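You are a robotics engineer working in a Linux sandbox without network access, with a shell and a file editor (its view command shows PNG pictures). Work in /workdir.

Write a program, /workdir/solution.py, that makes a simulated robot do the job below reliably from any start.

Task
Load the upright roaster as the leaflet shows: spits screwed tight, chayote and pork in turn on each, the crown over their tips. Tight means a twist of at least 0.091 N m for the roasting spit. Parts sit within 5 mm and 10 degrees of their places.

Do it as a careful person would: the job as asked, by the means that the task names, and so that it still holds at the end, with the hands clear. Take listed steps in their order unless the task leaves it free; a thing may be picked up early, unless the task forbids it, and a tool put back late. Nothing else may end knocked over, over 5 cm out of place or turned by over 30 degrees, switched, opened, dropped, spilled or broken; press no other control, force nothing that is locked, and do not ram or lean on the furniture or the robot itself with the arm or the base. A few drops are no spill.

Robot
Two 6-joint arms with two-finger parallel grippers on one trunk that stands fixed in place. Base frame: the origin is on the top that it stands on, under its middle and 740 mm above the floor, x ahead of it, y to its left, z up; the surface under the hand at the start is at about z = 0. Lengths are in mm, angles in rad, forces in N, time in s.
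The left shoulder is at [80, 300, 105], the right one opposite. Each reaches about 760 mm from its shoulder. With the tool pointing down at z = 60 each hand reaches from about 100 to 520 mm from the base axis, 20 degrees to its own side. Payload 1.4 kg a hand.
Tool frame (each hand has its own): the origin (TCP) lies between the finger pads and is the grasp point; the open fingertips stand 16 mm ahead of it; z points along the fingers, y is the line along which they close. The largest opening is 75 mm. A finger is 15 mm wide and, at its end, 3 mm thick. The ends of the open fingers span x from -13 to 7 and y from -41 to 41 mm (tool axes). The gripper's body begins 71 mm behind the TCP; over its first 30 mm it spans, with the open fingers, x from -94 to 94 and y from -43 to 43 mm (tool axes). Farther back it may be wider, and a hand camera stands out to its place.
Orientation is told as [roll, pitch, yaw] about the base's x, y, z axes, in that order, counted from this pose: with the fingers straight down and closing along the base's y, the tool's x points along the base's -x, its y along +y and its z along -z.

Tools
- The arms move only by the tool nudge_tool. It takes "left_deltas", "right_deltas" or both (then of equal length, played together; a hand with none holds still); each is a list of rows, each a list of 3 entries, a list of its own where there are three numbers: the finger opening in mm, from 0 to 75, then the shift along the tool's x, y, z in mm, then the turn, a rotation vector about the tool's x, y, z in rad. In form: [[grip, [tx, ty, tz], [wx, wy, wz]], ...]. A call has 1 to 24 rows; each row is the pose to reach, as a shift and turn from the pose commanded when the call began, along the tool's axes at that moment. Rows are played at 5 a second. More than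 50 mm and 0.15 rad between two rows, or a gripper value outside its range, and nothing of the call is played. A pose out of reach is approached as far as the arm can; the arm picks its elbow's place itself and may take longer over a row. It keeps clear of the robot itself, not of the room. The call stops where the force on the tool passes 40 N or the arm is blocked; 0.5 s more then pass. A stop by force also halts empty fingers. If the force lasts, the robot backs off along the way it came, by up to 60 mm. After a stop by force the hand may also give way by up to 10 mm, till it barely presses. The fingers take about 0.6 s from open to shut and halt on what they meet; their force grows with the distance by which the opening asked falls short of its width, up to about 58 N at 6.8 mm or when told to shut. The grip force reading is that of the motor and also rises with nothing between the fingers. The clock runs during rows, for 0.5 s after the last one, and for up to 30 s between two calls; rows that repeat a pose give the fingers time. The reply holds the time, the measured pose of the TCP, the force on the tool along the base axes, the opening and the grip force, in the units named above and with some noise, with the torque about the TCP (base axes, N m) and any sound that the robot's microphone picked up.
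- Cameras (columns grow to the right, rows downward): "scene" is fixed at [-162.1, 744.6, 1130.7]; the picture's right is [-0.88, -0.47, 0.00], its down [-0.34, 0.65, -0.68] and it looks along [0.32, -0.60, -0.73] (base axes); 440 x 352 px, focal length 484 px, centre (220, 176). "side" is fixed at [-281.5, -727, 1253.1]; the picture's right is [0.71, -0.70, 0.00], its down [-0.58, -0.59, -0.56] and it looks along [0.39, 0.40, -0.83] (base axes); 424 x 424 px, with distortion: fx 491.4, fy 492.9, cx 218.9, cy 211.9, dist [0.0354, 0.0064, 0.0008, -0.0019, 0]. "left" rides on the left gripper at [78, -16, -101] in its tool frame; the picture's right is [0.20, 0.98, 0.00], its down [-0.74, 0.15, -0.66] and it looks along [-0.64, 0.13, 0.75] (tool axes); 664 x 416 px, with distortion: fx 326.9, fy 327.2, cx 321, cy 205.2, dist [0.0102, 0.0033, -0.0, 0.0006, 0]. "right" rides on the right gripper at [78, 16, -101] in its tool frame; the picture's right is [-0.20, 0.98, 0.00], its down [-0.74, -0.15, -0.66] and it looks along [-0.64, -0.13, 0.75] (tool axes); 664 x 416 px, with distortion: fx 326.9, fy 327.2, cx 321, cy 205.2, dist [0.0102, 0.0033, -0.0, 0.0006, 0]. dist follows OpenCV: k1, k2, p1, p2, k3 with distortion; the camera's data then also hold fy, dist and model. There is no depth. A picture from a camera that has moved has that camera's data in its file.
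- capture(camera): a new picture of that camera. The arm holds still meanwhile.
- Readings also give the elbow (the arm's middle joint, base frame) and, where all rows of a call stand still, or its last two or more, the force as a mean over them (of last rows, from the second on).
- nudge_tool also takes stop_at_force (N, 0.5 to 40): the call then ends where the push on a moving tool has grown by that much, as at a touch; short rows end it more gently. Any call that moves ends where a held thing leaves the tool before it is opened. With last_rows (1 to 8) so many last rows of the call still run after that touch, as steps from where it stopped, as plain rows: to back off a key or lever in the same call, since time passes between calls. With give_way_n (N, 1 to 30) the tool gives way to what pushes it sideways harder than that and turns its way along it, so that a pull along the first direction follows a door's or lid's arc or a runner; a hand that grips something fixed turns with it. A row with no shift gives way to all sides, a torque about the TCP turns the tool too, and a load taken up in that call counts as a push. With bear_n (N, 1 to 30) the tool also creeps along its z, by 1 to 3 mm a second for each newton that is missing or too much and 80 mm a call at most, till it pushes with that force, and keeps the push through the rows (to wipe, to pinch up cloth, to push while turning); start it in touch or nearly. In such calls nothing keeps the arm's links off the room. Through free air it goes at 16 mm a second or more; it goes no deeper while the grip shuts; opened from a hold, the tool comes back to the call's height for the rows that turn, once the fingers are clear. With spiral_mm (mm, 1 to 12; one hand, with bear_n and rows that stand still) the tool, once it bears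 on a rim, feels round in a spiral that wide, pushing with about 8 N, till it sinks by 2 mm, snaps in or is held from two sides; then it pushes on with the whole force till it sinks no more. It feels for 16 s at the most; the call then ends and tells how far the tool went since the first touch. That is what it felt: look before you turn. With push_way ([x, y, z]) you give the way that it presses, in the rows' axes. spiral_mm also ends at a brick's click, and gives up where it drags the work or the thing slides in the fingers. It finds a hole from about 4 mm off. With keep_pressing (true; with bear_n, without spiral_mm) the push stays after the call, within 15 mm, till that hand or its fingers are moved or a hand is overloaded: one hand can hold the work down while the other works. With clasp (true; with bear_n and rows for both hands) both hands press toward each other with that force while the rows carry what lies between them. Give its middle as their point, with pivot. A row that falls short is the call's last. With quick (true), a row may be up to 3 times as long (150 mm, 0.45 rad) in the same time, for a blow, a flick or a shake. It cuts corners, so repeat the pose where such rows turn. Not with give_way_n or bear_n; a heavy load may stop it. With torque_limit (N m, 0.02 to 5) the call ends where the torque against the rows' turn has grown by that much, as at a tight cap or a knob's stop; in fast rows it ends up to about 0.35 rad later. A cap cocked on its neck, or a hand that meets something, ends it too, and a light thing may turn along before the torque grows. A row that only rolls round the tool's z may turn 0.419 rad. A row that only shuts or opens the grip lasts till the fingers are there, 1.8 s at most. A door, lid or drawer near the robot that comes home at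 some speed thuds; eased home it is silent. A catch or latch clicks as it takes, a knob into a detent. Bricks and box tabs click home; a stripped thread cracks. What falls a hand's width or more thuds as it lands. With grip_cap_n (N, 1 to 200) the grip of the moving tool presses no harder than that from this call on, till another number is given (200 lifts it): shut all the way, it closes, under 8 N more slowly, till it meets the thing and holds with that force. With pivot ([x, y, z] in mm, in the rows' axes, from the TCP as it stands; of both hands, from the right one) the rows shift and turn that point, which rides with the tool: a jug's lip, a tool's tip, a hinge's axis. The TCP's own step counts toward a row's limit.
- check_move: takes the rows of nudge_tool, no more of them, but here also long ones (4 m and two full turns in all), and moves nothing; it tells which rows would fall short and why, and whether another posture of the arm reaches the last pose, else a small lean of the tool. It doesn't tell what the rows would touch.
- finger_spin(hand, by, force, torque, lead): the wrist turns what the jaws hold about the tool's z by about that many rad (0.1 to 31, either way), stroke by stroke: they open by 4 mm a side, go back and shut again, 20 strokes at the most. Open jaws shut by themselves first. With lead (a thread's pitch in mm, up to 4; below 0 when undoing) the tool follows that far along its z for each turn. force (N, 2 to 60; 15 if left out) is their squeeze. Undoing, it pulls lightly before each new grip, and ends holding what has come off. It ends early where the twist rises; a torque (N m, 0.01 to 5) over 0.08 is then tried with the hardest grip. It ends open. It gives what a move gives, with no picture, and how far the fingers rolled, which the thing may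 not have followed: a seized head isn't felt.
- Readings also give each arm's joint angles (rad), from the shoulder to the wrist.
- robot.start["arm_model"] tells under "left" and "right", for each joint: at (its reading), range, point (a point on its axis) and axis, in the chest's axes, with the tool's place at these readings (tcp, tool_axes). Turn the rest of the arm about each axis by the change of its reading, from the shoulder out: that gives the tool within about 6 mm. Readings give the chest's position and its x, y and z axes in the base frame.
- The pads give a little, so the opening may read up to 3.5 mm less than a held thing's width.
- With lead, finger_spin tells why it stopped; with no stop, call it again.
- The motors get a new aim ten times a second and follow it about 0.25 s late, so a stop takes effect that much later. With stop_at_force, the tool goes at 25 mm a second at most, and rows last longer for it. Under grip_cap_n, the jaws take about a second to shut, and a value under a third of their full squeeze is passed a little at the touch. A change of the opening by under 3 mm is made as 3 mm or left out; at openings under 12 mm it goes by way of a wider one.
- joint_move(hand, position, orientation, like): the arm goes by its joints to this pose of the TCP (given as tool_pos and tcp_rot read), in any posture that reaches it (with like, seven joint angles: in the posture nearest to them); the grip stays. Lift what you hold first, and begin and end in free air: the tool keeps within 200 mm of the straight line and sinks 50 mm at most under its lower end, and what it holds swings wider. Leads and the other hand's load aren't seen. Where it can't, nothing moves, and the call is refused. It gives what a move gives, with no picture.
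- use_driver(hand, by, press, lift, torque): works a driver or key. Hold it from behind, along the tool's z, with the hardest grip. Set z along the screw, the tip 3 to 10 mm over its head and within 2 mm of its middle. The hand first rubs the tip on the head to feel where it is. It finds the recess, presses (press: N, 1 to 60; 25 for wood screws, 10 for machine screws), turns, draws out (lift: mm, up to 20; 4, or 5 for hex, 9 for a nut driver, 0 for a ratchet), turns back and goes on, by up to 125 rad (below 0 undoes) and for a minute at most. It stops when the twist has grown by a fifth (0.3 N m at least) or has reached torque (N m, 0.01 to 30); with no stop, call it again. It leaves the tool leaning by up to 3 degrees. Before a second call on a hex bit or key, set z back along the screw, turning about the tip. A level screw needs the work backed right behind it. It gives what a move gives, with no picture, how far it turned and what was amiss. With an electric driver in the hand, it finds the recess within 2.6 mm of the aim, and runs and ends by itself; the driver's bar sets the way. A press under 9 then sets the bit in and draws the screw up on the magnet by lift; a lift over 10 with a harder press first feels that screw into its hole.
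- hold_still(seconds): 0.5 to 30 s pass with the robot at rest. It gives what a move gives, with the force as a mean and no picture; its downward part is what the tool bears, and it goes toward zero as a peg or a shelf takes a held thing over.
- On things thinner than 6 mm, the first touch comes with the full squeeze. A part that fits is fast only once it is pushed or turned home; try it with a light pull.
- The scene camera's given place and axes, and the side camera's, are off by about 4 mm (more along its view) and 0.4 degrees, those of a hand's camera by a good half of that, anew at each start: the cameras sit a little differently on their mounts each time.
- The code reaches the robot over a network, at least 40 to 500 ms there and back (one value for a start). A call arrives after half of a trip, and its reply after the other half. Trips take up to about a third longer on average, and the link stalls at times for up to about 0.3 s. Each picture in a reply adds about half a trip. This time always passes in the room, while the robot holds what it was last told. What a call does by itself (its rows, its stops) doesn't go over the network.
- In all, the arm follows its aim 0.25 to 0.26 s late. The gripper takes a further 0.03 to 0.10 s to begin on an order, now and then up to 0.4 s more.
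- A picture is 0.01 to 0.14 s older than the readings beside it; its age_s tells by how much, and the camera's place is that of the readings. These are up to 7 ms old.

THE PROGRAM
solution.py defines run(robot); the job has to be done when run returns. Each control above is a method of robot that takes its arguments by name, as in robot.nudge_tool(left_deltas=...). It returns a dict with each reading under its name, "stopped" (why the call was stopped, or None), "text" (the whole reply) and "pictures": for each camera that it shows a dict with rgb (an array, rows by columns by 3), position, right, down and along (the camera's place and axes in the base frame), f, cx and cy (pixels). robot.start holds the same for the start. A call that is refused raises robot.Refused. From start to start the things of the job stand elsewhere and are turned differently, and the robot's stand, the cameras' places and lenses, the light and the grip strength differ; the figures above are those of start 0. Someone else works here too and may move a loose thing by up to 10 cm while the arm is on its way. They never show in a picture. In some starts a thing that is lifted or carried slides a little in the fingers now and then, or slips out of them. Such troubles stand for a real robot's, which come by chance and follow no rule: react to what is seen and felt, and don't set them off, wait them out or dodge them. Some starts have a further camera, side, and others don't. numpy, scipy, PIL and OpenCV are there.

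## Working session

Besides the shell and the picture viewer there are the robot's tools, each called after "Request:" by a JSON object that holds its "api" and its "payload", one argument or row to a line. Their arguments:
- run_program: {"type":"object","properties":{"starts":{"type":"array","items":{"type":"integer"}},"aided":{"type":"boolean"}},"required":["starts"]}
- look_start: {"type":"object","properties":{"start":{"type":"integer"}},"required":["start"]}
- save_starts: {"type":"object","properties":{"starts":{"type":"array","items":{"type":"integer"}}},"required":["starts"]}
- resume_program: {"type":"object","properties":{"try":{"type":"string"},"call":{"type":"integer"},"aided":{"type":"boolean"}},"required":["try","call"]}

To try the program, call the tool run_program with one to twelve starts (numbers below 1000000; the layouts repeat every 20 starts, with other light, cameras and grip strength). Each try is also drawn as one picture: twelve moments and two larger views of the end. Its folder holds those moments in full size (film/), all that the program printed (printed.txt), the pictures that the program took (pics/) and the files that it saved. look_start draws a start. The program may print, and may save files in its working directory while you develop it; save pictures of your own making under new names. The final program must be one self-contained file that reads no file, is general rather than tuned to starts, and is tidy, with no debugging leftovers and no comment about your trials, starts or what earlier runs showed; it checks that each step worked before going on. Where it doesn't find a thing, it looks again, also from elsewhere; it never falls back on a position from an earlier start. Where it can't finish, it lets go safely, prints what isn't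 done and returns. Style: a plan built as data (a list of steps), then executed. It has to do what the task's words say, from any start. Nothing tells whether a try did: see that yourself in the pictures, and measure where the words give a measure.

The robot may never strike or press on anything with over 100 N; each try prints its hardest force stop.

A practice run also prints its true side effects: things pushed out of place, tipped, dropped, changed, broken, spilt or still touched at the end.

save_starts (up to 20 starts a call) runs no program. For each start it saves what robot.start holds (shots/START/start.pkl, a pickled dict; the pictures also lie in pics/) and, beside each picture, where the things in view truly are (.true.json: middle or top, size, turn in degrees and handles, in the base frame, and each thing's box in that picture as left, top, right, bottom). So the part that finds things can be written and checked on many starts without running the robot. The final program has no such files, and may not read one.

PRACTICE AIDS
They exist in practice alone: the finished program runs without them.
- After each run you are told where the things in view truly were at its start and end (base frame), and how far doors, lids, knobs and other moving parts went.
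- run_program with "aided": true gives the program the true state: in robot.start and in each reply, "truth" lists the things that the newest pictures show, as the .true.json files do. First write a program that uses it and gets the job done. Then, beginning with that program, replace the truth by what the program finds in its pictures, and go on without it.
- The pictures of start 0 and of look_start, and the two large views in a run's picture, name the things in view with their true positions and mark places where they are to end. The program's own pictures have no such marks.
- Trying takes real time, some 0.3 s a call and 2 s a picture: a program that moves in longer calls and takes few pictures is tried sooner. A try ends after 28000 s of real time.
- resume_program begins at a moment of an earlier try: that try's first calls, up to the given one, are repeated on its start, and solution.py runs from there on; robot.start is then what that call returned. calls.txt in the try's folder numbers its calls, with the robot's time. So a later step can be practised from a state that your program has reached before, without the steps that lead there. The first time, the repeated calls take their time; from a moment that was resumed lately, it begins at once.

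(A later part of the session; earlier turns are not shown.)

```bash
cd /workdir; wc -l src/*.py; cat cfg.json
```

```text
   121 src/a_base.py
   170 src/b_view.py
   306 src/c_arm.py
   153 src/d_foot.py
   324 src/d_parts.py
   150 src/d_stock.py
   125 src/e_room.py
    70 src/f_cal.py
   662 src/g_job.py
  2081 total
{"tries":3,"stock":1}
```

```bash
cd /workdir; cat src/g_job.py | head -520
```

```text
# ---------------------------------------------------------------- taking bearings
COUNTS = {Spit: 3, Chayote: 6, Pork: 6, Crown: 1}


class Scout:
    """Finds the roaster, calibrates the arms on it and keeps track of what lies where."""

    def __init__(self, robot):
        self.link = Link(robot)
        self.arms = [Arm(self.link, name) for name in HANDS]
        self.room = Room(self.arms)
        self.worker, self.counts, self.seed = None, dict(COUNTS), itertools.count()

    def park(self, arm):
        if np.abs(arm.q - arm.parked).max() > 0.1:
            self.room.travel(arm, arm.parked)

    def use(self, arm):
        """Give one arm the table to itself."""
        self.park(self.room.other(arm))
        self.worker = arm
        return arm

    def by_distance(self, place):
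        return sorted(self.arms, key=lambda arm: abs(apart(place, arm.chain.base) - 250))

    def look(self, arm):
        return arm.look().without(np.concatenate([self.room.posts, arm.body(hand=False), self.room.other(arm).body()]))

    def look_from(self, arm, postures):
        """A picture from each of the postures that there is a clear way to."""
        views = []
        for q in tour(postures, arm.q):
            with contextlib.suppress(NoWay):
                self.room.travel(arm, q)
                views.append(self.look(arm))
        return views

    def peek(self, arm, p, axes, points):
        """A picture of some points from a pose, or from as near to it as shows them."""
        rise, swing, back, aside = (a.reshape(-1, 1) for a in np.meshgrid([0, 15, 35], [0, -8, 8, -16, 16, -28, 28], [0, -20, 20, -45], [0, -22, 22]))
        level = np.array([np.cross(Z, axes[:, 1]), axes[:, 1] * [1, 1, 0]])
        q, slack = arm.chain.solve(p + rise * Z + np.hstack([back, aside]) @ level, axes @ rot(swing * DEG * Y))
        effort = norm(np.hstack([rise / 2, 2 * swing, back, aside]))[slack > 0.01]
        q = q[slack > 0.01]
        if not len(q):
            raise Trouble(f"the {arm.name} hand doesn't reach there")
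        shown = (in_sight(self.room, arm, q, points, 11) > 0).mean(1)
        self.room.travel(arm, q[np.argmax(shown - effort / 250 - np.maximum(9 - self.room.clearance(arm, q), 0) / 3)])
        return self.look(arm)

    def spot_foot(self):
        """The foot's middle, from the fixed camera or, where that doesn't show it, from a hand's."""
        for arm in self.arms:
            self.park(arm)
        centre = find_foot(View(self.link.picture("scene")))
        for swing, arm in itertools.product((-40, -15, -60), self.arms):
            if centre is None:
                axes = tool_axes(arm.side * swing * DEG, 12 * DEG)
                place = at_height(arm.chain.base + 230 * heading(arm.side * swing * DEG), 170)
                self.room.travel(self.use(arm), arm.chain.solve(place, axes)[0])
                centre = find_foot(self.look(arm))
        if centre is None:
            raise Trouble("the roaster's foot is nowhere to be seen")
        return at_height(centre, 0)

    def follow_roaster(self):
        """Measure the roaster afresh, wherever it now stands."""
        roaster, centre = self.room.roaster, self.spot_foot()
        if apart(centre, roaster.pos) > 20:
            roaster.pos = centre
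        views = self.look_over(roaster.pos, FOOT_R + 20)
        rough = refit(roaster, views, freedoms((8, 8, 0)))
        turns = rot(np.outer(np.arange(-60, 60, 3) * DEG, Z)) @ roaster.axes
        best = np.argmax(scan(rough, np.tile(rough.pos, (len(turns), 1)), turns, views))
        found = refit(rough.moved(rough.pos, turns[best]), views, freedoms((3, 3, 0), (0, 0, 3)))
        if found.share > max(borne_out(roaster, views), roaster.LEAST):
            roaster.adopt(found)

    def calibrate(self, arm, first):
        """Look at the foot from unlike postures, and fit the arm's errors to the pictures."""
        foot = self.room.roaster
        pool = viewpoints(self.room, self.use(arm), foot.pos + 15 * Z, (230, 440), lowest=100, seed=next(self.seed))
        pool = pool[(in_sight(self.room, arm, pool, foot.pos + circle(RIM_Z * Z, 70, n=8)) > 0).all(1)]
        if len(pool) < 10:
            raise Trouble(f"the {arm.name} hand can't get a view of the foot")
        views = self.look_from(arm, spread_out(pool, 10))
        seen = [(view, centre) for view in views if (centre := find_foot(view)) is not None]
        if len(seen) < 4:
            raise Trouble("the foot is not where it was")
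        arm.gain = np.median([table_gain(view, centre) for view, centre in seen], 0)
        for view in views:
            view.gain = arm.gain
            view.shed()
        sightings, yaw = [], None
        for view, centre in seen:
            sighting = sight_foot(view, centre, yaw)
            if sighting and sighting["studs"] >= 2:
                sightings.append((view, sighting))
                yaw = bearing(sighting["axes"][:, 0])
        if len(sightings) < 4:
            raise Trouble("the foot's studs don't show")
        self.room.roaster, misfit = calibrate(arm, sightings, foot, first)
        if misfit > 1.5:
            raise Trouble(f"the {arm.name} hand's pictures of the foot don't agree")
        for view in views:
            arm.place(view)
            view.shed()
        return views

    def survey(self, arm):
        """Photograph this arm's half of the table."""
        foot = self.room.roaster.pos
        cells = grid([90, foot[1] - 525], [580, foot[1] + 526], BOARD_Z, 25).reshape(-1, 3)
        behind = (cells[:, 0] > foot[0] + 150) & (np.abs(cells[:, 1] - foot[1]) < 170)
        cells = cells[(cells[:, 1] * arm.side > -30) & (apart(cells, foot) > 90) & (apart(cells, arm.chain.base) > 75) & ~behind]
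        return self.look_from(arm, covering(self.room, self.use(arm), cells, 13, next(self.seed)))

    def take_bearings(self):
        """Find the roaster, calibrate both arms on it, and map the table."""
        self.room.ground, self.room.things, views = None, [], []
        for arm in self.arms:
            arm.rest()
        self.room.roaster = Roaster(self.spot_foot())
        for i, arm in enumerate(self.by_distance(self.room.roaster.pos)):
            views += self.calibrate(arm, i == 0)
            views += self.survey(arm)
        roaster = self.room.roaster
        reaches = np.min([apart(roaster.at(roaster.STUDS), arm.chain.base) for arm in self.arms], 0)
        roaster.axes = roaster.axes @ rot(np.argmax(reaches) * 120 * DEG * Z)
        self.room.ground = Ground(roaster, views)
        self.restock(views, roaster.pos, 620)

    def restock(self, views, place, radius):
        """Replace what is known of the things round a place by what new pictures show."""
        room = self.room
        stacks = room.roaster.balls()[len(Roaster.BALLS):]
        cells = grid(np.maximum(place - radius - 60, [40, -900, 0]), np.minimum(place + radius + 60, [640, 900, 0]), 20)
        room.things = [thing for thing in room.things if apart(thing.middle, place) > radius]
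        found = take_stock([view.without(stacks) for view in views], cells, room.ground, self.counts, room.things + [room.roaster])
        room.things += [thing for thing in found if apart(thing.middle, place) < radius + 15]

    def look_over(self, place, radius):
        """Pictures of the surroundings of a place."""
        cells = grid(place - radius, place + radius, BOARD_Z, 20).reshape(-1, 3)
        cells = cells[(apart(cells, place) < radius) & ~self.room.ground.barred(cells)]
        views = []
        for arm in self.by_distance(place):
            if len(views) < 3 and len(cells):
                views += self.look_from(self.use(arm), covering(self.room, arm, cells, 5, next(self.seed), 3))
        return views

    def look_round(self, place, radius=130.0):
        """Look afresh at the things round a place."""
        if views := self.look_over(place, radius):
            self.restock(views, place, radius)

    def loose(self, kind):
        """The things of a kind that are still to be put on; looks over the whole table when none is known."""
        if not any(type(thing) is kind for thing in self.room.things):
            self.restock([view for arm in self.arms for view in self.survey(arm)], self.room.roaster.pos, 620)
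        things = [thing for thing in self.room.things if type(thing) is kind]
        if not things:
            raise Trouble(f"no {kind.name} is to be seen")
        return things

    def sight(self, thing, view, play):
        """Correct a thing's pose by a picture."""
        found = fit(thing, [view], freedoms(*play))
        if found.share < thing.LEAST:
            raise Missing(f"the {thing.name} is not where it was")
        thing.adopt(found)

    def sight_held(self, arm, view, play=None):
        """Correct how a thing sits in the hand by a picture."""
        p, axes = view.tool
        thing = arm.held.carried_by(p, axes)
        frame = orthonormal(np.column_stack([np.cross(axes[:, 1], thing.axes[:, 2]), axes[:, 1], thing.axes[:, 2]]))
        found = fit(thing, [view], freedoms(*(play or thing.PLAY_IN_HAND), frame), about=p + axes @ PAD)
        if found.share < thing.LEAST:
            raise Trouble(f"the {thing.name} doesn't sit in the hand as it should")
        arm.held = found.seen_from(p, axes)
        return found


# ---------------------------------------------------------------- moving things
class Handler(Scout):
    """Picks things up, stands spits on their nuts and lays things down."""

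    def __init__(self, robot):
        super().__init__(robot)
        self.site = None

    def pick_costs(self, arm, thing, held=None):
        """For each grip and turn, how awkward it is to take a thing from where it rests, or to leave it there."""
        return self.room.costs(arm, *thing.holds(held), (0, thing.LIFT if held is None else 25), thing.OPENING, [thing])

    def take_hold(self, arm, thing, choice):
        """Look at a thing, and shut the fingers on it."""
        self.site, arm.opening = thing.middle, OPEN
        p, axes = (a[choice] for a in thing.holds())
        self.sight(thing, self.peek(self.use(arm), p + thing.LIFT * Z, axes, thing.balls()[:, :3]), thing.PLAY)
        p, axes = (a[choice] for a in thing.holds())
        arm.opening = thing.OPENING
        self.room.travel(arm, arm.posture(p + thing.LIFT * Z, axes))
        arm.settle(p + thing.LIFT * Z, axes, PAD, 1.5)
        feel = isinstance(thing, Round) and thing.tilt == 0
        high = arm.lower(p, axes, 5.0, 8.0 if feel else 0.0)
        if high is not None:
            if high > 7:
                raise Trouble(f"the fingers met something above the {thing.name}")
            if feel:
                thing.pos[2] = (arm.pose()[0] + np.concatenate(fingers(arm.gap)) @ axes.T)[:, 2].min() - thing.BOTTOM
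            arm.line(arm.pose()[0] + 1.5 * Z)
        self.grasp(arm, thing)

    def grasp(self, arm, thing):
        """Shut the fingers on a thing; that brings its axis midway between the pads."""
        if abs(arm.grip(0, thing.SQUEEZE) - thing.WIDTH) > 3.5:
            raise Trouble(f"the fingers didn't shut on the {thing.name}")
        held = arm.held = thing.seen_from(*arm.pose())
        held.pos[1] -= held.at((PAD - held.pos) @ held.axes[:, 2] * Z)[1]
        self.room.things = [other for other in self.room.things if other is not thing]

    def let_go(self, arm, opening=None):
        """Open the fingers and draw them up; gives the thing where it was left."""
        thing = arm.held.carried_by(*arm.pose())
        arm.grip(opening or thing.OPENING)
        arm.held = None
        arm.lift(thing.LIFT)
        return thing

    def spots(self, thing, arms):
        """The thing at rest on free level places, those first that suit some arms best."""
        ground, reach = self.room.ground, apart(thing.BALLS, 0 * Z).max() + 9
        places = grid([150, ground.middle - 450], [480, ground.middle + 450], 0, 20).reshape(-1, 3)
        places[:, 2] = ground.height(places)
        level = (np.abs(ground.off_boards(places)) > reach + 3) & (apart(places, ground.foot.pos) > FOOT_R + reach + 10)
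        places = places[level & (between(balls(places + 10 * Z, reach)[:, None], self.room.clutter([thing])) > 18)]
        effort = sum(((apart(places, arm.chain.base) - 320) / 80) ** 2 for arm in arms) + apart(places, thing.pos) / 300
        for i in peaks(places, np.exp(-effort / 10), 30, 30):
            for yaw in (0, 40, 80)[:3 if thing.TURNS == 3 else 1]:
                yield thing.moved(places[i] - thing.BOTTOM * Z, rot(yaw * DEG * Z))

    def lay_down(self, arm, spot):
        """Leave the held thing at a spot."""
        costs = self.pick_costs(arm, spot, arm.held)[0]
        if not np.isfinite(costs.min()):
            raise Trouble(f"the {spot.name} can't be put down there")
        p, axes = (a[0, np.argmin(costs)] for a in spot.holds(arm.held))
        self.room.travel(arm, arm.posture(p + 25 * Z, axes))
        self.site = spot.pos
        with contextlib.suppress(Trouble):
            self.sight_held(arm, self.look(arm))
        p, axes = (a[0, np.argmin(costs)] for a in spot.holds(arm.held))
        arm.settle(p + 25 * Z, axes, arm.held.pos, 2.0)
        if (arm.lower(p, axes, 6.0, 2.0 if isinstance(spot, Round) else 10.0) or 0) > 12:
            raise Trouble(f"something is in the {spot.name}'s way")
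        spot.pos[:2] = self.let_go(arm).pos[:2]
        self.room.things.append(spot)

    def put_aside(self, arm, onward=None):
        """Lay the held thing down; where it can be, at a spot from which some arm can take it on."""
        thing, fallback = arm.held.carried_by(*arm.pose()), None
        lying = isinstance(thing, Spit) and thing.tilt > 60 * DEG
        for spot in self.beds(thing, arm) if lying else self.spots(thing, [arm] + list(onward or [])[:1]):
            if np.isfinite(self.pick_costs(arm, spot, arm.held).min()):
                fallback = fallback or spot
                if not onward or self.best_hold([spot], onward):
                    return self.lay_down(arm, spot)
        if fallback is None:
            raise Trouble(f"there is no free place for the {thing.name}")
        return self.lay_down(arm, fallback)

    def unload(self, arm):
        """Free a hand: lay its load aside or, failing that, set it down where it is."""
        try:
            arm.lift(20)
            self.put_aside(arm)
        except Trouble:
            if arm.held is not None:
                arm.line(at_height(arm.pose()[0], TIP_Z), step=4.0, stop_at_force=4)
                self.room.things.append(self.let_go(arm))

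    def best_hold(self, things, onward):
        """The arm, thing, grip and turn that cost least, given what each grip costs each arm afterwards; or None."""
        best, least = None, np.inf
        for (arm, later), thing in itertools.product(onward.items(), things):
            costs = self.pick_costs(arm, thing) + later + thing.GRIPS[2][:, None] + thing.doubt
            if costs.min() < least:
                best, least = (arm, thing, np.unravel_index(np.argmin(costs), costs.shape)), costs.min()
        return best

    def bring_closer(self, things, onward):
        """Move one of some things to where an arm can take it on."""
        reachable = [(arm, thing) for thing in things for arm in self.arms if np.isfinite(self.pick_costs(arm, thing).min())]
        for arm, thing in reachable:
            for spot in self.spots(thing, [arm, next(iter(onward))]):
                hold = self.best_hold([thing], {arm: self.pick_costs(arm, spot).min(1, keepdims=True)})
                if hold and self.best_hold([spot], onward):
                    self.take_hold(*hold)
                    arm.lift(thing.LIFT)
                    return self.put_aside(arm, onward)
        raise Trouble(f"no hand can fetch a {things[0].name}")

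    def pinch_offers(self, spits, costs):
        """Arms, lying spits and pinches that can be made, the cheapest first."""
        offers, _, pitch, lean = [], *Spit.PINCHES[1:]
        chosen = np.nonzero(np.isfinite(costs))[0]
        costs = (costs + (pitch / 18) ** 2 + (lean / 6) ** 2)[chosen]
        for spit, arm in itertools.product(spits, self.arms):
            total = costs + self.room.costs(arm, *spit.pinches(chosen), (0, 30), PINCH_OPENING, [spit]) + spit.doubt
            offers += [(total[i], arm, spit, chosen[i]) for i in np.argsort(total)[:10] if np.isfinite(total[i])]
        return [offer[1:] for offer in sorted(offers, key=lambda offer: offer[0])]

    def reach_rod(self, arm, spit, pinch):
        """Look at a lying spit, and bring the fingertips down beside its rod."""
        self.site, arm.opening = spit.middle, OPEN
        p, axes = spit.pinches(pinch)
        self.sight(spit, self.peek(self.use(arm), p + 40 * Z, axes, spit.balls()[:, :3]), ((4, 4, 0), (0, 0, 3)))
        p, axes = spit.pinches(pinch)
        arm.opening = PINCH_OPENING
        self.room.travel(arm, arm.posture(p + 30 * Z, axes))
        arm.settle(p + 30 * Z, axes, PINCH)
        high = arm.lower(p, axes, 8.0, 5.0)
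        if high is not None:
            if high > 10:
                raise Trouble("the fingers met something above the spit")
            arm.line(arm.pose()[0] + 0.5 * Z)

    def raising(self, arm, spit, p, axes):
        """The tool poses that swing a pinched spit up about its nut's edge till it hangs; None where the arm can't.

        Where the hand can't get over the nut, the nut is dragged part of the way.
        """
        edge, t = spit.pos - NUT_R * Z, np.linspace(0, 1, 17)[1:, None]
        lever = p + axes @ PINCH - edge
        out, first = heading(bearing(lever)), np.arcsin(unit(lever)[2])
        angles = first + t * (68 * DEG - first)
        arc = edge + norm(lever) * (np.cos(angles) * out + np.sin(angles) * Z) + 30 * t ** 8 * Z
        for drag, tilt in itertools.product((0.0, 0.3, 0.6), (20, 10, 0, -10, -20)):
            last = rot(tilt * DEG * np.cross(Z, out)) @ tool_axes(bearing(axes[:, 1]) - np.pi / 2)
            turns = axes @ rot(t * rotvec(axes.T @ last))
            way = arc + drag * norm(lever) * t ** 2 * out - turns @ PINCH
            if np.isfinite(self.room.costs(arm, way, turns, (0,), 8.0, [spit]).max()):
                return way, turns
        return None

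    def best_pinch(self, spits):
        """The arm, spit and pinch near its tip from which it is best raised; or None."""
        along, _, _, lean = Spit.PINCHES
        for arm, spit, pinch in self.pinch_offers(spits, np.where((along > 70) & (np.abs(lean) < 15), (97 - along) / 8, np.inf)):
            if self.raising(arm, spit, *spit.pinches(pinch)):
                return arm, spit, pinch
        return None

    def beds(self, spit, arm):
        """A spit lying at free level places, those first that suit an arm best."""
        ground = self.room.ground
        nuts = grid([190, ground.middle - 450], [420, ground.middle + 450], 0, 25).reshape(-1, 3)
        pos, axes = ground.laid_spits(np.repeat(nuts, 12, 0), np.tile(np.arange(12) * 30 * DEG, len(nuts)))
        points = pos[:, None] + np.arange(-10, 131, 20)[:, None] * axes[:, None, :, 2]
        effort = ((apart(points[:, [1, 5]], arm.chain.base) - 300) ** 2).sum(1)
        effort[(np.abs(np.sign(ground.off_boards(points)).sum(1)) < 8) | (apart(points, ground.foot.pos).min(1) < FOOT_R + 30)] = np.inf
        clutter = self.room.clutter([spit])
        beds = (spit.moved(pos[i], axes[i]) for i in np.argsort(effort) if np.isfinite(effort[i]) and between(balls(points[i], 26), clutter) > 0)
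        return itertools.islice(beds, 60)

    def shift_spit(self, spits):
        """Carry one of the lying spits, in a firm grip, to where it can be raised."""
        for arm, spit, pinch in self.pinch_offers(spits, np.abs(Spit.PINCHES[0] - 60) / 20)[::3]:
            held = spit.seen_from(*spit.pinches(pinch))
            for bed in self.beds(spit, arm):
                if np.isfinite(self.pick_costs(arm, bed, held).min()) and self.best_pinch([bed]):
                    self.reach_rod(arm, spit, pinch)
                    self.grasp(arm, spit)
                    arm.lift(30)
                    return self.lay_down(arm, bed)
        raise Trouble("no hand gets at a spit")

    def pinch(self, arm):
        """Shut the fingers on a rod so lightly that it can swing between them; they stop a little differently each time."""
        opening = 2 * ROD_R + 0.2
        for attempt in range(30):
            with contextlib.suppress(Slipped):
                arm.work_fingers([opening] * 5 if opening >= 6 else [12, 12, opening + 3.2, opening + 3.2] + [opening] * 3)
                arm.work_fingers([opening] * 2)
            force = float(arm.read("finger_force"))
            if arm.gap < 5:
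                break
            if 2.4 < force < 5.2 + attempt / 8:
                return
            opening += 0.08 if force > 4 else -0.08
            arm.grip(16)
        raise Trouble("the fingers get no light hold of the spit")

    def sight_hanging(self, arm, along):
        """Measure how a pinched spit hangs; friction leaves it slanting."""
        view = self.look(arm)
        p, axes = view.tool
        swings = rot(np.outer(np.arange(-50, 51, 2) * DEG, Y)) @ DOWN
        pos = PINCH - along * swings[..., 2]
        best = np.argmax(scan(Spit(0 * Z), p + pos @ axes.T, axes @ swings, [view]))
        arm.held = Spit(pos[best], swings[best])
        with contextlib.suppress(Trouble):
            self.sight_held(arm, view, ((2, 0.5, 3), (1, 2, 0)))

    def stand_up(self, arm, spit, pinch, onward):
        """Let a lying spit swing up in a light pinch, and stand it on its nut."""
        self.reach_rod(arm, spit, pinch)
        self.pinch(arm)
        way = self.raising(arm, spit, *arm.pose())
        if way is None:
            raise Trouble("the spit can't be raised from there")
        self.room.things.remove(spit)
        arm.trace(*way)
        self.sight_hanging(arm, Spit.PINCHES[0, pinch])
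        self.put_aside(arm, onward)


# ---------------------------------------------------------------- loading the roaster
class Job(Handler):
    """The steps of the job."""

    def heights(self, goal):
        """How far above its place a part hovers, and from how far above it may be let go."""
        if isinstance(goal, Spit):
            return STUD_H + 8, 0.0
        return FLOOR_Z + SPIT_L + 10 - goal.pos[2] - goal.BOTTOM, max(85 - goal.pos[2], 4)

    def fit_costs(self, arm, goal, held=None):
        """For each grip and turn, how awkward it is to put a part in its place."""
        return self.room.costs(arm, *goal.holds(held), self.heights(goal), goal.WIDTH + 12)

    def fetch(self, kind, k):
        """Get a part into a hand that can put it in its place."""
        for arm in self.arms:
            if arm.held is not None:
                self.unload(arm)
        goal = self.room.roaster.place(kind, k)
        onward = {arm: self.fit_costs(arm, goal).min(1, keepdims=True) for arm in self.arms}
        onward = dict(sorted([item for item in onward.items() if np.isfinite(item[1].min())], key=lambda item: item[1].min()))
        if not onward:
            raise Trouble(f"no hand reaches the {kind.name}'s place")
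        for _ in range(5):
            things = self.loose(kind)
            upright = [thing for thing in things if thing.tilt < 45 * DEG]
            if hold := self.best_hold(upright, onward):
                self.take_hold(*hold)
                hold[0].lift(25)
                return hold[0]
            if upright:
                self.bring_closer(upright, onward)
            elif pinch := self.best_pinch(things):
                self.stand_up(*pinch, onward)
            else:
                self.shift_spit(things)
        raise Trouble(f"no {kind.name} could be brought within reach")

    def over_place(self, arm, k, turn, rise=0.0):
        """The tool pose that has the held part at a height above its place."""
        p, axes = (a[0, turn] for a in self.room.roaster.place(type(arm.held), k).holds(arm.held))
        return p + rise * Z, axes

    def line_up(self, arm, k, turn, hover, play=None):
        """Measure the held part and the roaster in one picture."""
        roaster = self.room.roaster
        tops = roaster.at(roaster.STUDS) + (STUD_H if isinstance(arm.held, Spit) else SPIT_L) * Z
        points = np.concatenate([circle(top - drop * Z, 4, n=4) for top in (tops if k == MIDDLE else [tops[k]]) for drop in (0, 10)])
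        view = self.peek(arm, *self.over_place(arm, k, turn, hover), points)
        self.site = roaster.pos
        held = self.sight_held(arm, view, play)
        self.sight(roaster, view.without(held.balls() + [0, 0, 0, 2]), ((3, 3, 0), (0, 0, 1.5)))

    def best_turn(self, arm, k):
        costs = self.fit_costs(arm, self.room.roaster.place(type(arm.held), k), arm.held)[0]
        if not np.isfinite(costs.min()):
            raise Trouble(f"the {arm.held.name} sits too askew in the hand")
        return np.argmin(costs)

    def set_spit(self, k):
        """Set a spit's nut on its stud. A touch on the stud's top first tells how far down the nut is held."""
        arm = self.fetch(Spit, k)
        turn, hover = self.best_turn(arm, k), STUD_H + 8
        for _ in range(4):
            self.line_up(arm, k, turn, hover, ((1.5, 0.5, 3), (1, 2, 0)))
            p, axes = self.over_place(arm, k, turn, STUD_H)
            aside = 8.5 * axes[:, 1] * np.sign((arm.pose()[0] - p) @ axes[:, 1])
            arm.settle(p + aside + 8 * Z, axes, arm.held.pos, 1.5)
            high = arm.lower(p + aside, axes, 8.0, 8.0)
            if high is not None:
                arm.held.pos = arm.held.at(-high * Z)
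            arm.lift(8)
            self.line_up(arm, k, turn, hover - 2, ((1.5, 0.5, 0), (1, 2, 0)))
            arm.settle(*self.over_place(arm, k, turn, STUD_H + 4), arm.held.pos, 0.6)
            p, axes = self.over_place(arm, k, turn)
            if (arm.lower(p, axes, 20.0, 1.0) or 0) > 6:
                arm.feel_in(5)
            if arm.pose()[0][2] - p[2] < 6:
                self.mount(arm, k)
                return
            arm.lift(10)
        raise Trouble("the nut doesn't go on its stud")

    def mount(self, arm, k):
        """Leave the held part on the roaster."""
        kind = type(arm.held)
        arm.grip(kind.WIDTH + 14)
        arm.held = None
        self.room.roaster.stacks[k].append(kind)
        self.counts[kind] -= 1
        self.withdraw(arm)

    def write_off(self, k):
        """Take the last part on a stud for not being there."""
        self.counts[self.room.roaster.stacks[k].pop()] += 1

    def rests_in_place(self, arm, goal):
        """Whether some picture shows a part in its place."""
        p, axes = arm.pose()
```

```bash
cd /workdir; sed -n 520,670p src/g_job.py; cat src/a_base.py src/b_view.py
```

```text
        p, axes = arm.pose()
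        for back, rise in ((0, 0), (25, 15), (-15, 35)):
            view = self.peek(arm, p + back * axes[:, 0] * [1, 1, 0] + rise * Z, axes, circle(goal.at(goal.TOP * Z), 15, n=8))
            found = fit(goal, [view], freedoms(*goal.PLAY_IN_PLACE))
            if found.share > goal.LEAST and norm(found.pos - goal.pos) < 9 and found.has_its_colour(view):
                return True
        return False

    def withdraw(self, arm):
        """Draw the open fingers up over the tips."""
        arm.lift(FLOOR_Z + SPIT_L + TIP_Z + 10 - arm.pose()[0][2])

    def stroke_room(self, arm, part):
        """For each grip and turn, how many more turns the hand can pass through clockwise, and counter-clockwise."""
        free = np.isfinite(self.room.costs(arm, *part.holds(), (0,), part.OPENING))
        return [np.cumprod([np.roll(free, way * i, 1) for i in range(1, 19)], 0).sum(0) for way in (1, -1)]

    def wind(self, part, degrees, pace, **options):
        """Turn a spit on its stud clockwise by one of its parts, stroke by stroke. Tells whether a stop on torque ended it."""
        rooms = {arm: self.stroke_room(arm, part) for arm in self.arms}
        hold = self.best_hold([part], {arm: np.where(ahead >= 2, degrees / 20 / np.clip(ahead + behind, 1, 18), np.inf)
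                                       for arm, (ahead, behind) in rooms.items()})
        if hold is None:
            raise Trouble(f"no hand has room to turn the {part.name}")
        arm, _, choice = hold
        self.take_hold(*hold)
        held, arm.held = part.seen_from(*(a[choice] for a in part.holds())), None
        now, low, high = 0, -10 * rooms[arm][0][choice], 10 * rooms[arm][1][choice]

        def sweep(first, last, step, **options):
            angles = np.linspace(first, last, 2 + int(abs(last - first) / step))[1:]
            turns = part.axes @ rot(np.outer(angles * DEG, Z)) @ held.axes.T
            return arm.trace(part.pos - turns @ held.pos, turns, **options)

        while True:
            stopped = sweep(now, max(low, now - max(degrees, 20)), pace, **options)
            degrees -= now - low
            arm.grip(part.OPENING - 4)
            if stopped or degrees <= 0:
                break
            now = min(high, low + degrees + 10)
            sweep(low, now, STROKE_PACE)
            if abs(arm.grip(0) - part.WIDTH) > 3.5:
                raise Trouble(f"the {part.name} is no longer between the fingers")
        self.withdraw(arm)
        return stopped

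    def screw_tight(self, k):
        """Run a spit down its thread by the rod, which then slips in the fingers, and tighten it by the nut."""
        roaster = self.room.roaster
        if not roaster.stacks[k]:
            self.set_spit(k)
        try:
            for degrees in (1300, 720):
                self.wind(Spit(roaster.at(roaster.STUDS[k]) + Z, roaster.axes), degrees, STROKE_PACE)
                if self.wind(Nut(roaster.at(roaster.STUDS[k]), roaster.axes), 80, 1.2, torque_limit=TWIST):
                    return
        except Missing:
            self.write_off(k)
            raise
        raise Trouble("the spit doesn't get tight")

    def slip_on(self, kind, k):
        """Thread a round on a spit, or the crown on all three."""
        arm = self.fetch(kind, k)
        goal, turn = self.room.roaster.place(kind, k), self.best_turn(arm, k)
        hover, _ = self.heights(goal)
        for _ in range(3):
            self.line_up(arm, k, turn, hover)
            arm.settle(*self.over_place(arm, k, turn, hover - 4), arm.held.pos)
            before = arm.held.pos
            if not arm.line(*self.over_place(arm, k, turn, hover - 24), step=2.0, stop_at_force=5):
                self.sight_held(arm, self.look(arm))
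                if norm(arm.held.pos - before) < 4:
                    break
            arm.lift(24)
        else:
            raise Trouble(f"the {kind.name} doesn't go over the tip")
        goal, rises = self.room.roaster.place(kind, k), np.arange(hover - 24, 1.5, -1.0)
        p, axes = self.over_place(arm, k, turn)
        clear = self.room.clearance(arm, arm.posture(p + np.outer(rises, Z), axes), kind.WIDTH + 12, NOTHING, floor=None) > 4
        arm.line(p + rises[max(np.cumprod(clear).sum() - 1, 0)] * Z, axes, step=5.0, stop_at_force=6)
        self.mount(arm, k)
        if not self.rests_in_place(arm, goal):
            self.write_off(k)
            raise Trouble(f"the {kind.name} isn't in its place")

    def clear_hands(self):
        for arm in self.arms:
            self.park(arm)

    def recover(self):
        """After a failed step: put down what is held, and look afresh at where the hand was at work."""
        arm, site, self.site = self.worker, self.site, None
        if site is None:
            return
        if arm.held is not None and abs(arm.gap - arm.held.WIDTH) < 5:
            self.unload(arm)
        else:
            site = site if arm.held is None else arm.pose()[0]
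            arm.held = None
            arm.grip(min(max(arm.gap + 10, arm.opening), OPEN))
            arm.lift(40)
        self.site = None
        if apart(site, self.room.roaster.pos) < FOOT_R:
            self.follow_roaster()
        self.look_round(at_height(site, 0))


PLAN = [
    ("find the roaster and its parts", Job.take_bearings, ()),
    *[step for k in range(3) for step in ((f"set spit {k + 1} on its stud", Job.set_spit, (k,)),
                                          (f"screw spit {k + 1} tight", Job.screw_tight, (k,)))],
    *[(f"put a {kind.name} on spit {k + 1} (layer {layer + 1})", Job.slip_on, (kind, k))
      for layer, kind in enumerate((Chayote, Pork, Chayote, Pork)) for k in range(3)],
    ("put the crown over the tips", Job.slip_on, (Crown, MIDDLE)),
    ("take the hands clear", Job.clear_hands, ()),
]
TRIES = 5


def carry_out(job, title, step, arguments):
    """Do one step of the plan, with fresh tries after a trouble. Tells whether it worked."""
    for _ in range(TRIES):
        try:
            step(job, *arguments)
            return True
        except Trouble as trouble:
            print(f"{title}: {trouble}")
        with contextlib.suppress(Trouble):
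            job.recover()
    return False


def run(robot):
    job = Job(robot)
    for i, step in enumerate(PLAN):
        if not carry_out(job, *step):
            with contextlib.suppress(Trouble):
                job.clear_hands()
            print("Not done:", "; ".join(title for title, _, _ in PLAN[i:]))
            return
    print("The roaster is loaded.")
"""Load the upright roaster: three spits, four layers of rounds, the crown."""
import contextlib
import copy
import itertools
from functools import cached_property, lru_cache

import cv2
import numpy as np
from scipy import ndimage
from scipy.spatial import ConvexHull

# ---------------------------------------------------------------- the parts (mm)
FOOT_R, RIM_Z, FLOOR_Z = 98.0, 22.0, 8.0
STUD_CIRCLE, STUD_R, STUD_H = 52.0, 3.0, 12.0
NUT_R, NUT_H, ROD_R, SPIT_L = 14.0, 22.0, 3.0, 112.0
ROUND_R, ROUND_H, HOLE_R = 20.0, 17.0, 5.0
CROWN_H, KNOB_R, KNOB_Z = 6.5, 12.0, 30.0
BOARD_Z, TABLE_HALF = 10.0, 555.0
MIDDLE = 3  # the crown's place, after those on the studs 0, 1 and 2
TWIST = 0.2  # N m, well over the 0.091 that counts as tight

# ---------------------------------------------------------------- the robot
HANDS = ("left", "right")
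JOINTS = [0, 1, 3, 4, 5, 6]
TIP_Z, OPEN, PINCH_OPENING = 16.0, 75.0, 20.0
DOWN = np.diag([-1.0, 1.0, -1.0])
X, Y, Z = np.eye(3)
PAD, PINCH, NOTHING = 10.0 * Z, 11.0 * Z, np.zeros((0, 4))
DEG = np.pi / 180
STROKE_PACE = 6.7  # degrees a row


class Trouble(Exception):
    """A step did not work this time."""


class NoWay(Trouble):
    """No clear way leads to a posture."""


class Missing(Trouble):
    """A thing is not where it was."""


class Slipped(Trouble):
    """The fingers have lost their hold."""


# ---------------------------------------------------------------- geometry
def norm(v):
    return np.linalg.norm(v, axis=-1)


def unit(v):
    v = np.asarray(v, float)
    return v / np.maximum(norm(v), 1e-12)[..., None]


def skew(v):
    m = np.zeros(v.shape + (3,))
    m[..., 2, 1], m[..., 0, 2], m[..., 1, 0] = v[..., 0], v[..., 1], v[..., 2]
    return m - np.swapaxes(m, -1, -2)


def rot(v):
    """Rotation matrices of rotation vectors."""
    v = np.asarray(v, float)
    a = norm(v)[..., None, None]
    k = skew(unit(v))
    return np.eye(3) + np.sin(a) * k + (1 - np.cos(a)) * (k @ k)


def rotvec(m):
    """Rotation vectors of rotation matrices."""
    v = np.stack([m[..., 2, 1] - m[..., 1, 2], m[..., 0, 2] - m[..., 2, 0], m[..., 1, 0] - m[..., 0, 1]], -1)
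    return unit(v) * np.arctan2(norm(v), np.trace(m, axis1=-2, axis2=-1) - 1)[..., None]


def turn_onto(a, b):
    """The least rotation that takes direction a to direction b."""
    c = np.cross(unit(a), unit(b))
    return rot(unit(c) * np.arctan2(norm(c), np.dot(unit(a), unit(b))))


def orthonormal(m):
    u, _, vt = np.linalg.svd(m)
    return u @ vt


def wrap(a, period=2 * np.pi):
    return (a + period / 2) % period - period / 2


def heading(a):
    a = np.asarray(a, float)
    return np.stack([np.cos(a), np.sin(a), 0 * a], -1)


def bearing(v):
    return np.arctan2(v[..., 1], v[..., 0])


def at_height(p, z):
    return np.array([p[0], p[1], z], float)


def apart(a, b):
    """Distance seen from above."""
    return norm(np.asarray(a)[..., :2] - np.asarray(b)[..., :2])


def circle(centre, radius, axis=Z, n=48):
    return centre + radius * heading(np.arange(n) * 2 * np.pi / n) @ turn_onto(Z, axis).T


def tool_axes(yaw, pitch=0.0, lean=0.0):
    """Fingers down, heading along yaw, swung forward by pitch and to the left by lean."""
    yaw, pitch, lean = (np.asarray(a, float)[..., None] for a in np.broadcast_arrays(yaw, pitch, lean))
    return rot(yaw * Z) @ rot(-pitch * Y) @ rot(lean * X) @ DOWN


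# ---------------------------------------------------------------- pictures
class View:
    """A picture with its lens and its camera's place; colours are balanced on the grey table."""

    def __init__(self, picture, gain=None):
        self.raw = np.asarray(picture["rgb"], np.uint8)
        self.pos = np.array(picture["position"], float)
        self.axes = orthonormal(np.array([picture[k] for k in ("right", "down", "along")], float).T)
        self.focal = np.array([picture["f"], picture.get("fy") or picture["f"]], float)
        self.centre = np.array([picture["cx"], picture["cy"]], float)
        dist = picture.get("dist")
        self.dist = np.zeros(5) if dist is None else np.array(dist, float)
        self.free = np.ones(self.raw.shape[:2], np.uint8)
        self.gain = neutral_gain(self.raw[::4, ::4].reshape(-1, 3)) if gain is None else gain

    def shed(self):
        """Drop the layers made from the picture; they are made again when needed."""
        for name, member in vars(View).items():
            if isinstance(member, cached_property):
                vars(self).pop(name, None)

    @cached_property
    def rgb(self):
        return self.raw * np.float32(self.gain)

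    @cached_property
    def grey(self):
        return self.rgb.mean(2)

    @cached_property
    def logs(self):
        return np.log(cv2.GaussianBlur(self.rgb, (0, 0), 0.8) + 8)

    @property
    def red(self):
        return self.logs[..., 0] - self.logs[..., 1]

    @property
    def blue(self):
        return self.logs[..., 2] - self.logs[..., 1]

    def tensor(self, layers, faint):
        """Edges as doubled-angle normals, of length 1 on a clear edge."""
        gx, gy = (cv2.Sobel(np.dstack(layers), -1, i, 1 - i, scale=1 / 8) for i in (1, 0))
        xx, yy, xy = (np.einsum("ijk,ijk->ij", a, b) for a, b in ((gx, gx), (gy, gy), (gx, gy)))
        level = cv2.dilate(xx + yy, cv2.getStructuringElement(cv2.MORPH_ELLIPSE, (5, 5))) + faint ** 2
        return np.dstack([xx - yy, 2 * xy]) * (self.free / level)[..., None]

    @cached_property
    def all_edges(self):
        return self.tensor([self.logs.mean(2), 1.5 * self.red, self.blue], 0.035)

    @cached_property
    def colour_edges(self):
        return self.tensor([0.2 * self.logs.mean(2), 1.5 * self.red, self.blue], 0.035)

    def distort(self, n):
        k1, k2, p1, p2, k3 = self.dist
        x, y = n[..., 0], n[..., 1]
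        r = np.minimum(x * x + y * y, 3.0)
        g = 1 + r * (k1 + r * (k2 + r * k3))
        return np.stack([x * g + 2 * p1 * x * y + p2 * (r + 2 * x * x),
                         y * g + 2 * p2 * x * y + p1 * (r + 2 * y * y)], -1)

    def pixel(self, local):
        """Pixels of points given in the camera's own axes."""
        n = np.clip(local[..., :2] / np.maximum(local[..., 2:], 1e-3), -9, 9)
        return self.distort(n) * self.focal + self.centre

    def project(self, points):
        return self.pixel((np.asarray(points, float) - self.pos) @ self.axes)

    def ray(self, uv):
        d = n = (np.asarray(uv, float) - self.centre) / self.focal
        for _ in range(4):
            n = n + d - self.distort(n)
        return unit(np.concatenate([n, np.ones(n.shape[:-1] + (1,))], -1)) @ self.axes.T

    def on_plane(self, uv, z):
        d = self.ray(uv)
        return self.pos + d * ((z - self.pos[2]) / np.minimum(d[..., 2:], -1e-3))

    def scale(self, point):
        """Pixels to the millimetre at a point."""
        return self.focal[0] / max((np.asarray(point) - self.pos) @ self.axes[:, 2], 1.0)

    def sample(self, image, uv):
        flat = np.asarray(uv, np.float32).reshape(-1, 2)
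        rows = np.pad(flat, ((0, 256 - len(flat) % 256), (0, 0))).reshape(-1, 256, 2)
        out = cv2.remap(image, rows, None, cv2.INTER_LINEAR, borderMode=cv2.BORDER_REPLICATE)
        return out.reshape((-1,) + image.shape[2:])[:len(flat)].reshape(np.shape(uv)[:-1] + image.shape[2:])

    def shows(self, uv, margin=2):
        """Which pixels lie in the picture and clear of the fingers."""
        size = np.array(self.free.shape[::-1])
        return np.all((uv >= margin) & (uv <= size - 1 - margin), -1) & (self.sample(self.free, uv) > 0)

    def without(self, balls):
        """This picture with what some balls hide struck from it."""
        view = copy.copy(self)
        view.free = self.free.copy()
        for *centre, radius in balls:
            rim = (circle(np.array(centre), radius, unit(centre - self.pos), 16) - self.pos) @ self.axes
            if rim[:, 2].min() > 10:
                cv2.fillConvexPoly(view.free, np.int32(np.round(self.pixel(rim))), 0)
        return view

    def edges(self, image, uv, normals, reach, least):
        """The strongest fall of an image along each normal: its pixel, and whether there is one."""
        s = np.arange(-reach - 2, reach + 2.01, 0.5)
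        side = normals[:, ::-1] * [1, -1]
        line = uv[:, None] + normals[:, None] * s[:, None]
        profile = sum(self.sample(image, line + k * side[:, None]) for k in (-1, 0, 1)) / 3
        fall = -2 * ndimage.gaussian_filter1d(profile, 1.5, axis=1, order=1)
        k = 4 + np.argmax(fall[:, 4:-4] * (1 - 0.4 * (s[4:-4] / reach) ** 2), 1)
        a, b, c = (fall[np.arange(len(k)), k + i] for i in (-1, 0, 1))
        shift = np.clip(0.5 * (a - c) / np.minimum(a - 2 * b + c, -1e-9), -1, 1)
        found = uv + normals * (s[k] + 0.5 * shift)[:, None]
        return found, (b > least) & (b >= np.maximum(a, c)) & self.shows(found) & self.shows(uv)


def neutral_gain(colours):
    """Gains that turn the commonest faint tint into grey."""
    colours = colours[(colours.max(1) < 245) & (colours.min(1) > 30)].astype(float)
    tint = np.log(colours / colours.mean(1, keepdims=True))
    warmth = tint[:, 0] - tint[:, 2]
    levels = np.arange(-0.25, 0.4, 0.02)
    near = np.abs(warmth - levels[:, None]) < 0.06
    return np.exp(-np.median(tint[near[np.argmax(near.sum(1))]], 0)) if near.any() else np.ones(3)


def outward(uv):
    """Unit normals of a closed convex outline."""
    t = np.roll(uv, -1, 0) - np.roll(uv, 1, 0)
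    n = unit(t[:, ::-1] * [1, -1])
    return n if np.sum(n * (uv - uv.mean(0))) > 0 else -n


def blobs(mask, least):
    """The connected patches of a mask, largest first."""
    count, labels, stats, _ = cv2.connectedComponentsWithStats(mask.astype(np.uint8))
    order = 1 + np.argsort(-stats[1:count, cv2.CC_STAT_AREA])
    return [labels == i for i in order if stats[i, cv2.CC_STAT_AREA] >= least]


def opened(mask, size=3):
    return cv2.morphologyEx(mask.astype(np.uint8), cv2.MORPH_OPEN, np.ones((size, size), np.uint8)) > 0


def centroid(mask):
    return np.argwhere(mask).mean(0)[::-1]


def outline(mask):
    contours, _ = cv2.findContours(mask.astype(np.uint8), cv2.RETR_EXTERNAL, cv2.CHAIN_APPROX_NONE)
    return max(contours, key=len)[:, 0].astype(float)


def robust_fit(residuals, x, steps, prior, mean=None, soft=0.7, rounds=6):
    """Gauss-Newton with Cauchy weights and a Gaussian prior; gives the fit, its residuals and information."""
    x, prior = np.array(x, float), 1 / np.asarray(prior, float) ** 2
    mean = np.zeros(len(x)) if mean is None else mean
    for _ in range(rounds):
        r = residuals(x)
        jac = np.stack([(residuals(x + d) - r) / s for d, s in zip(np.diag(steps), steps)], -1)
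        weighted = jac.T / (1 + (r / soft) ** 2)
        x -= np.linalg.solve(weighted @ jac + np.diag(prior), weighted @ r + prior * (x - mean))
    return x, residuals(x), weighted @ jac
```

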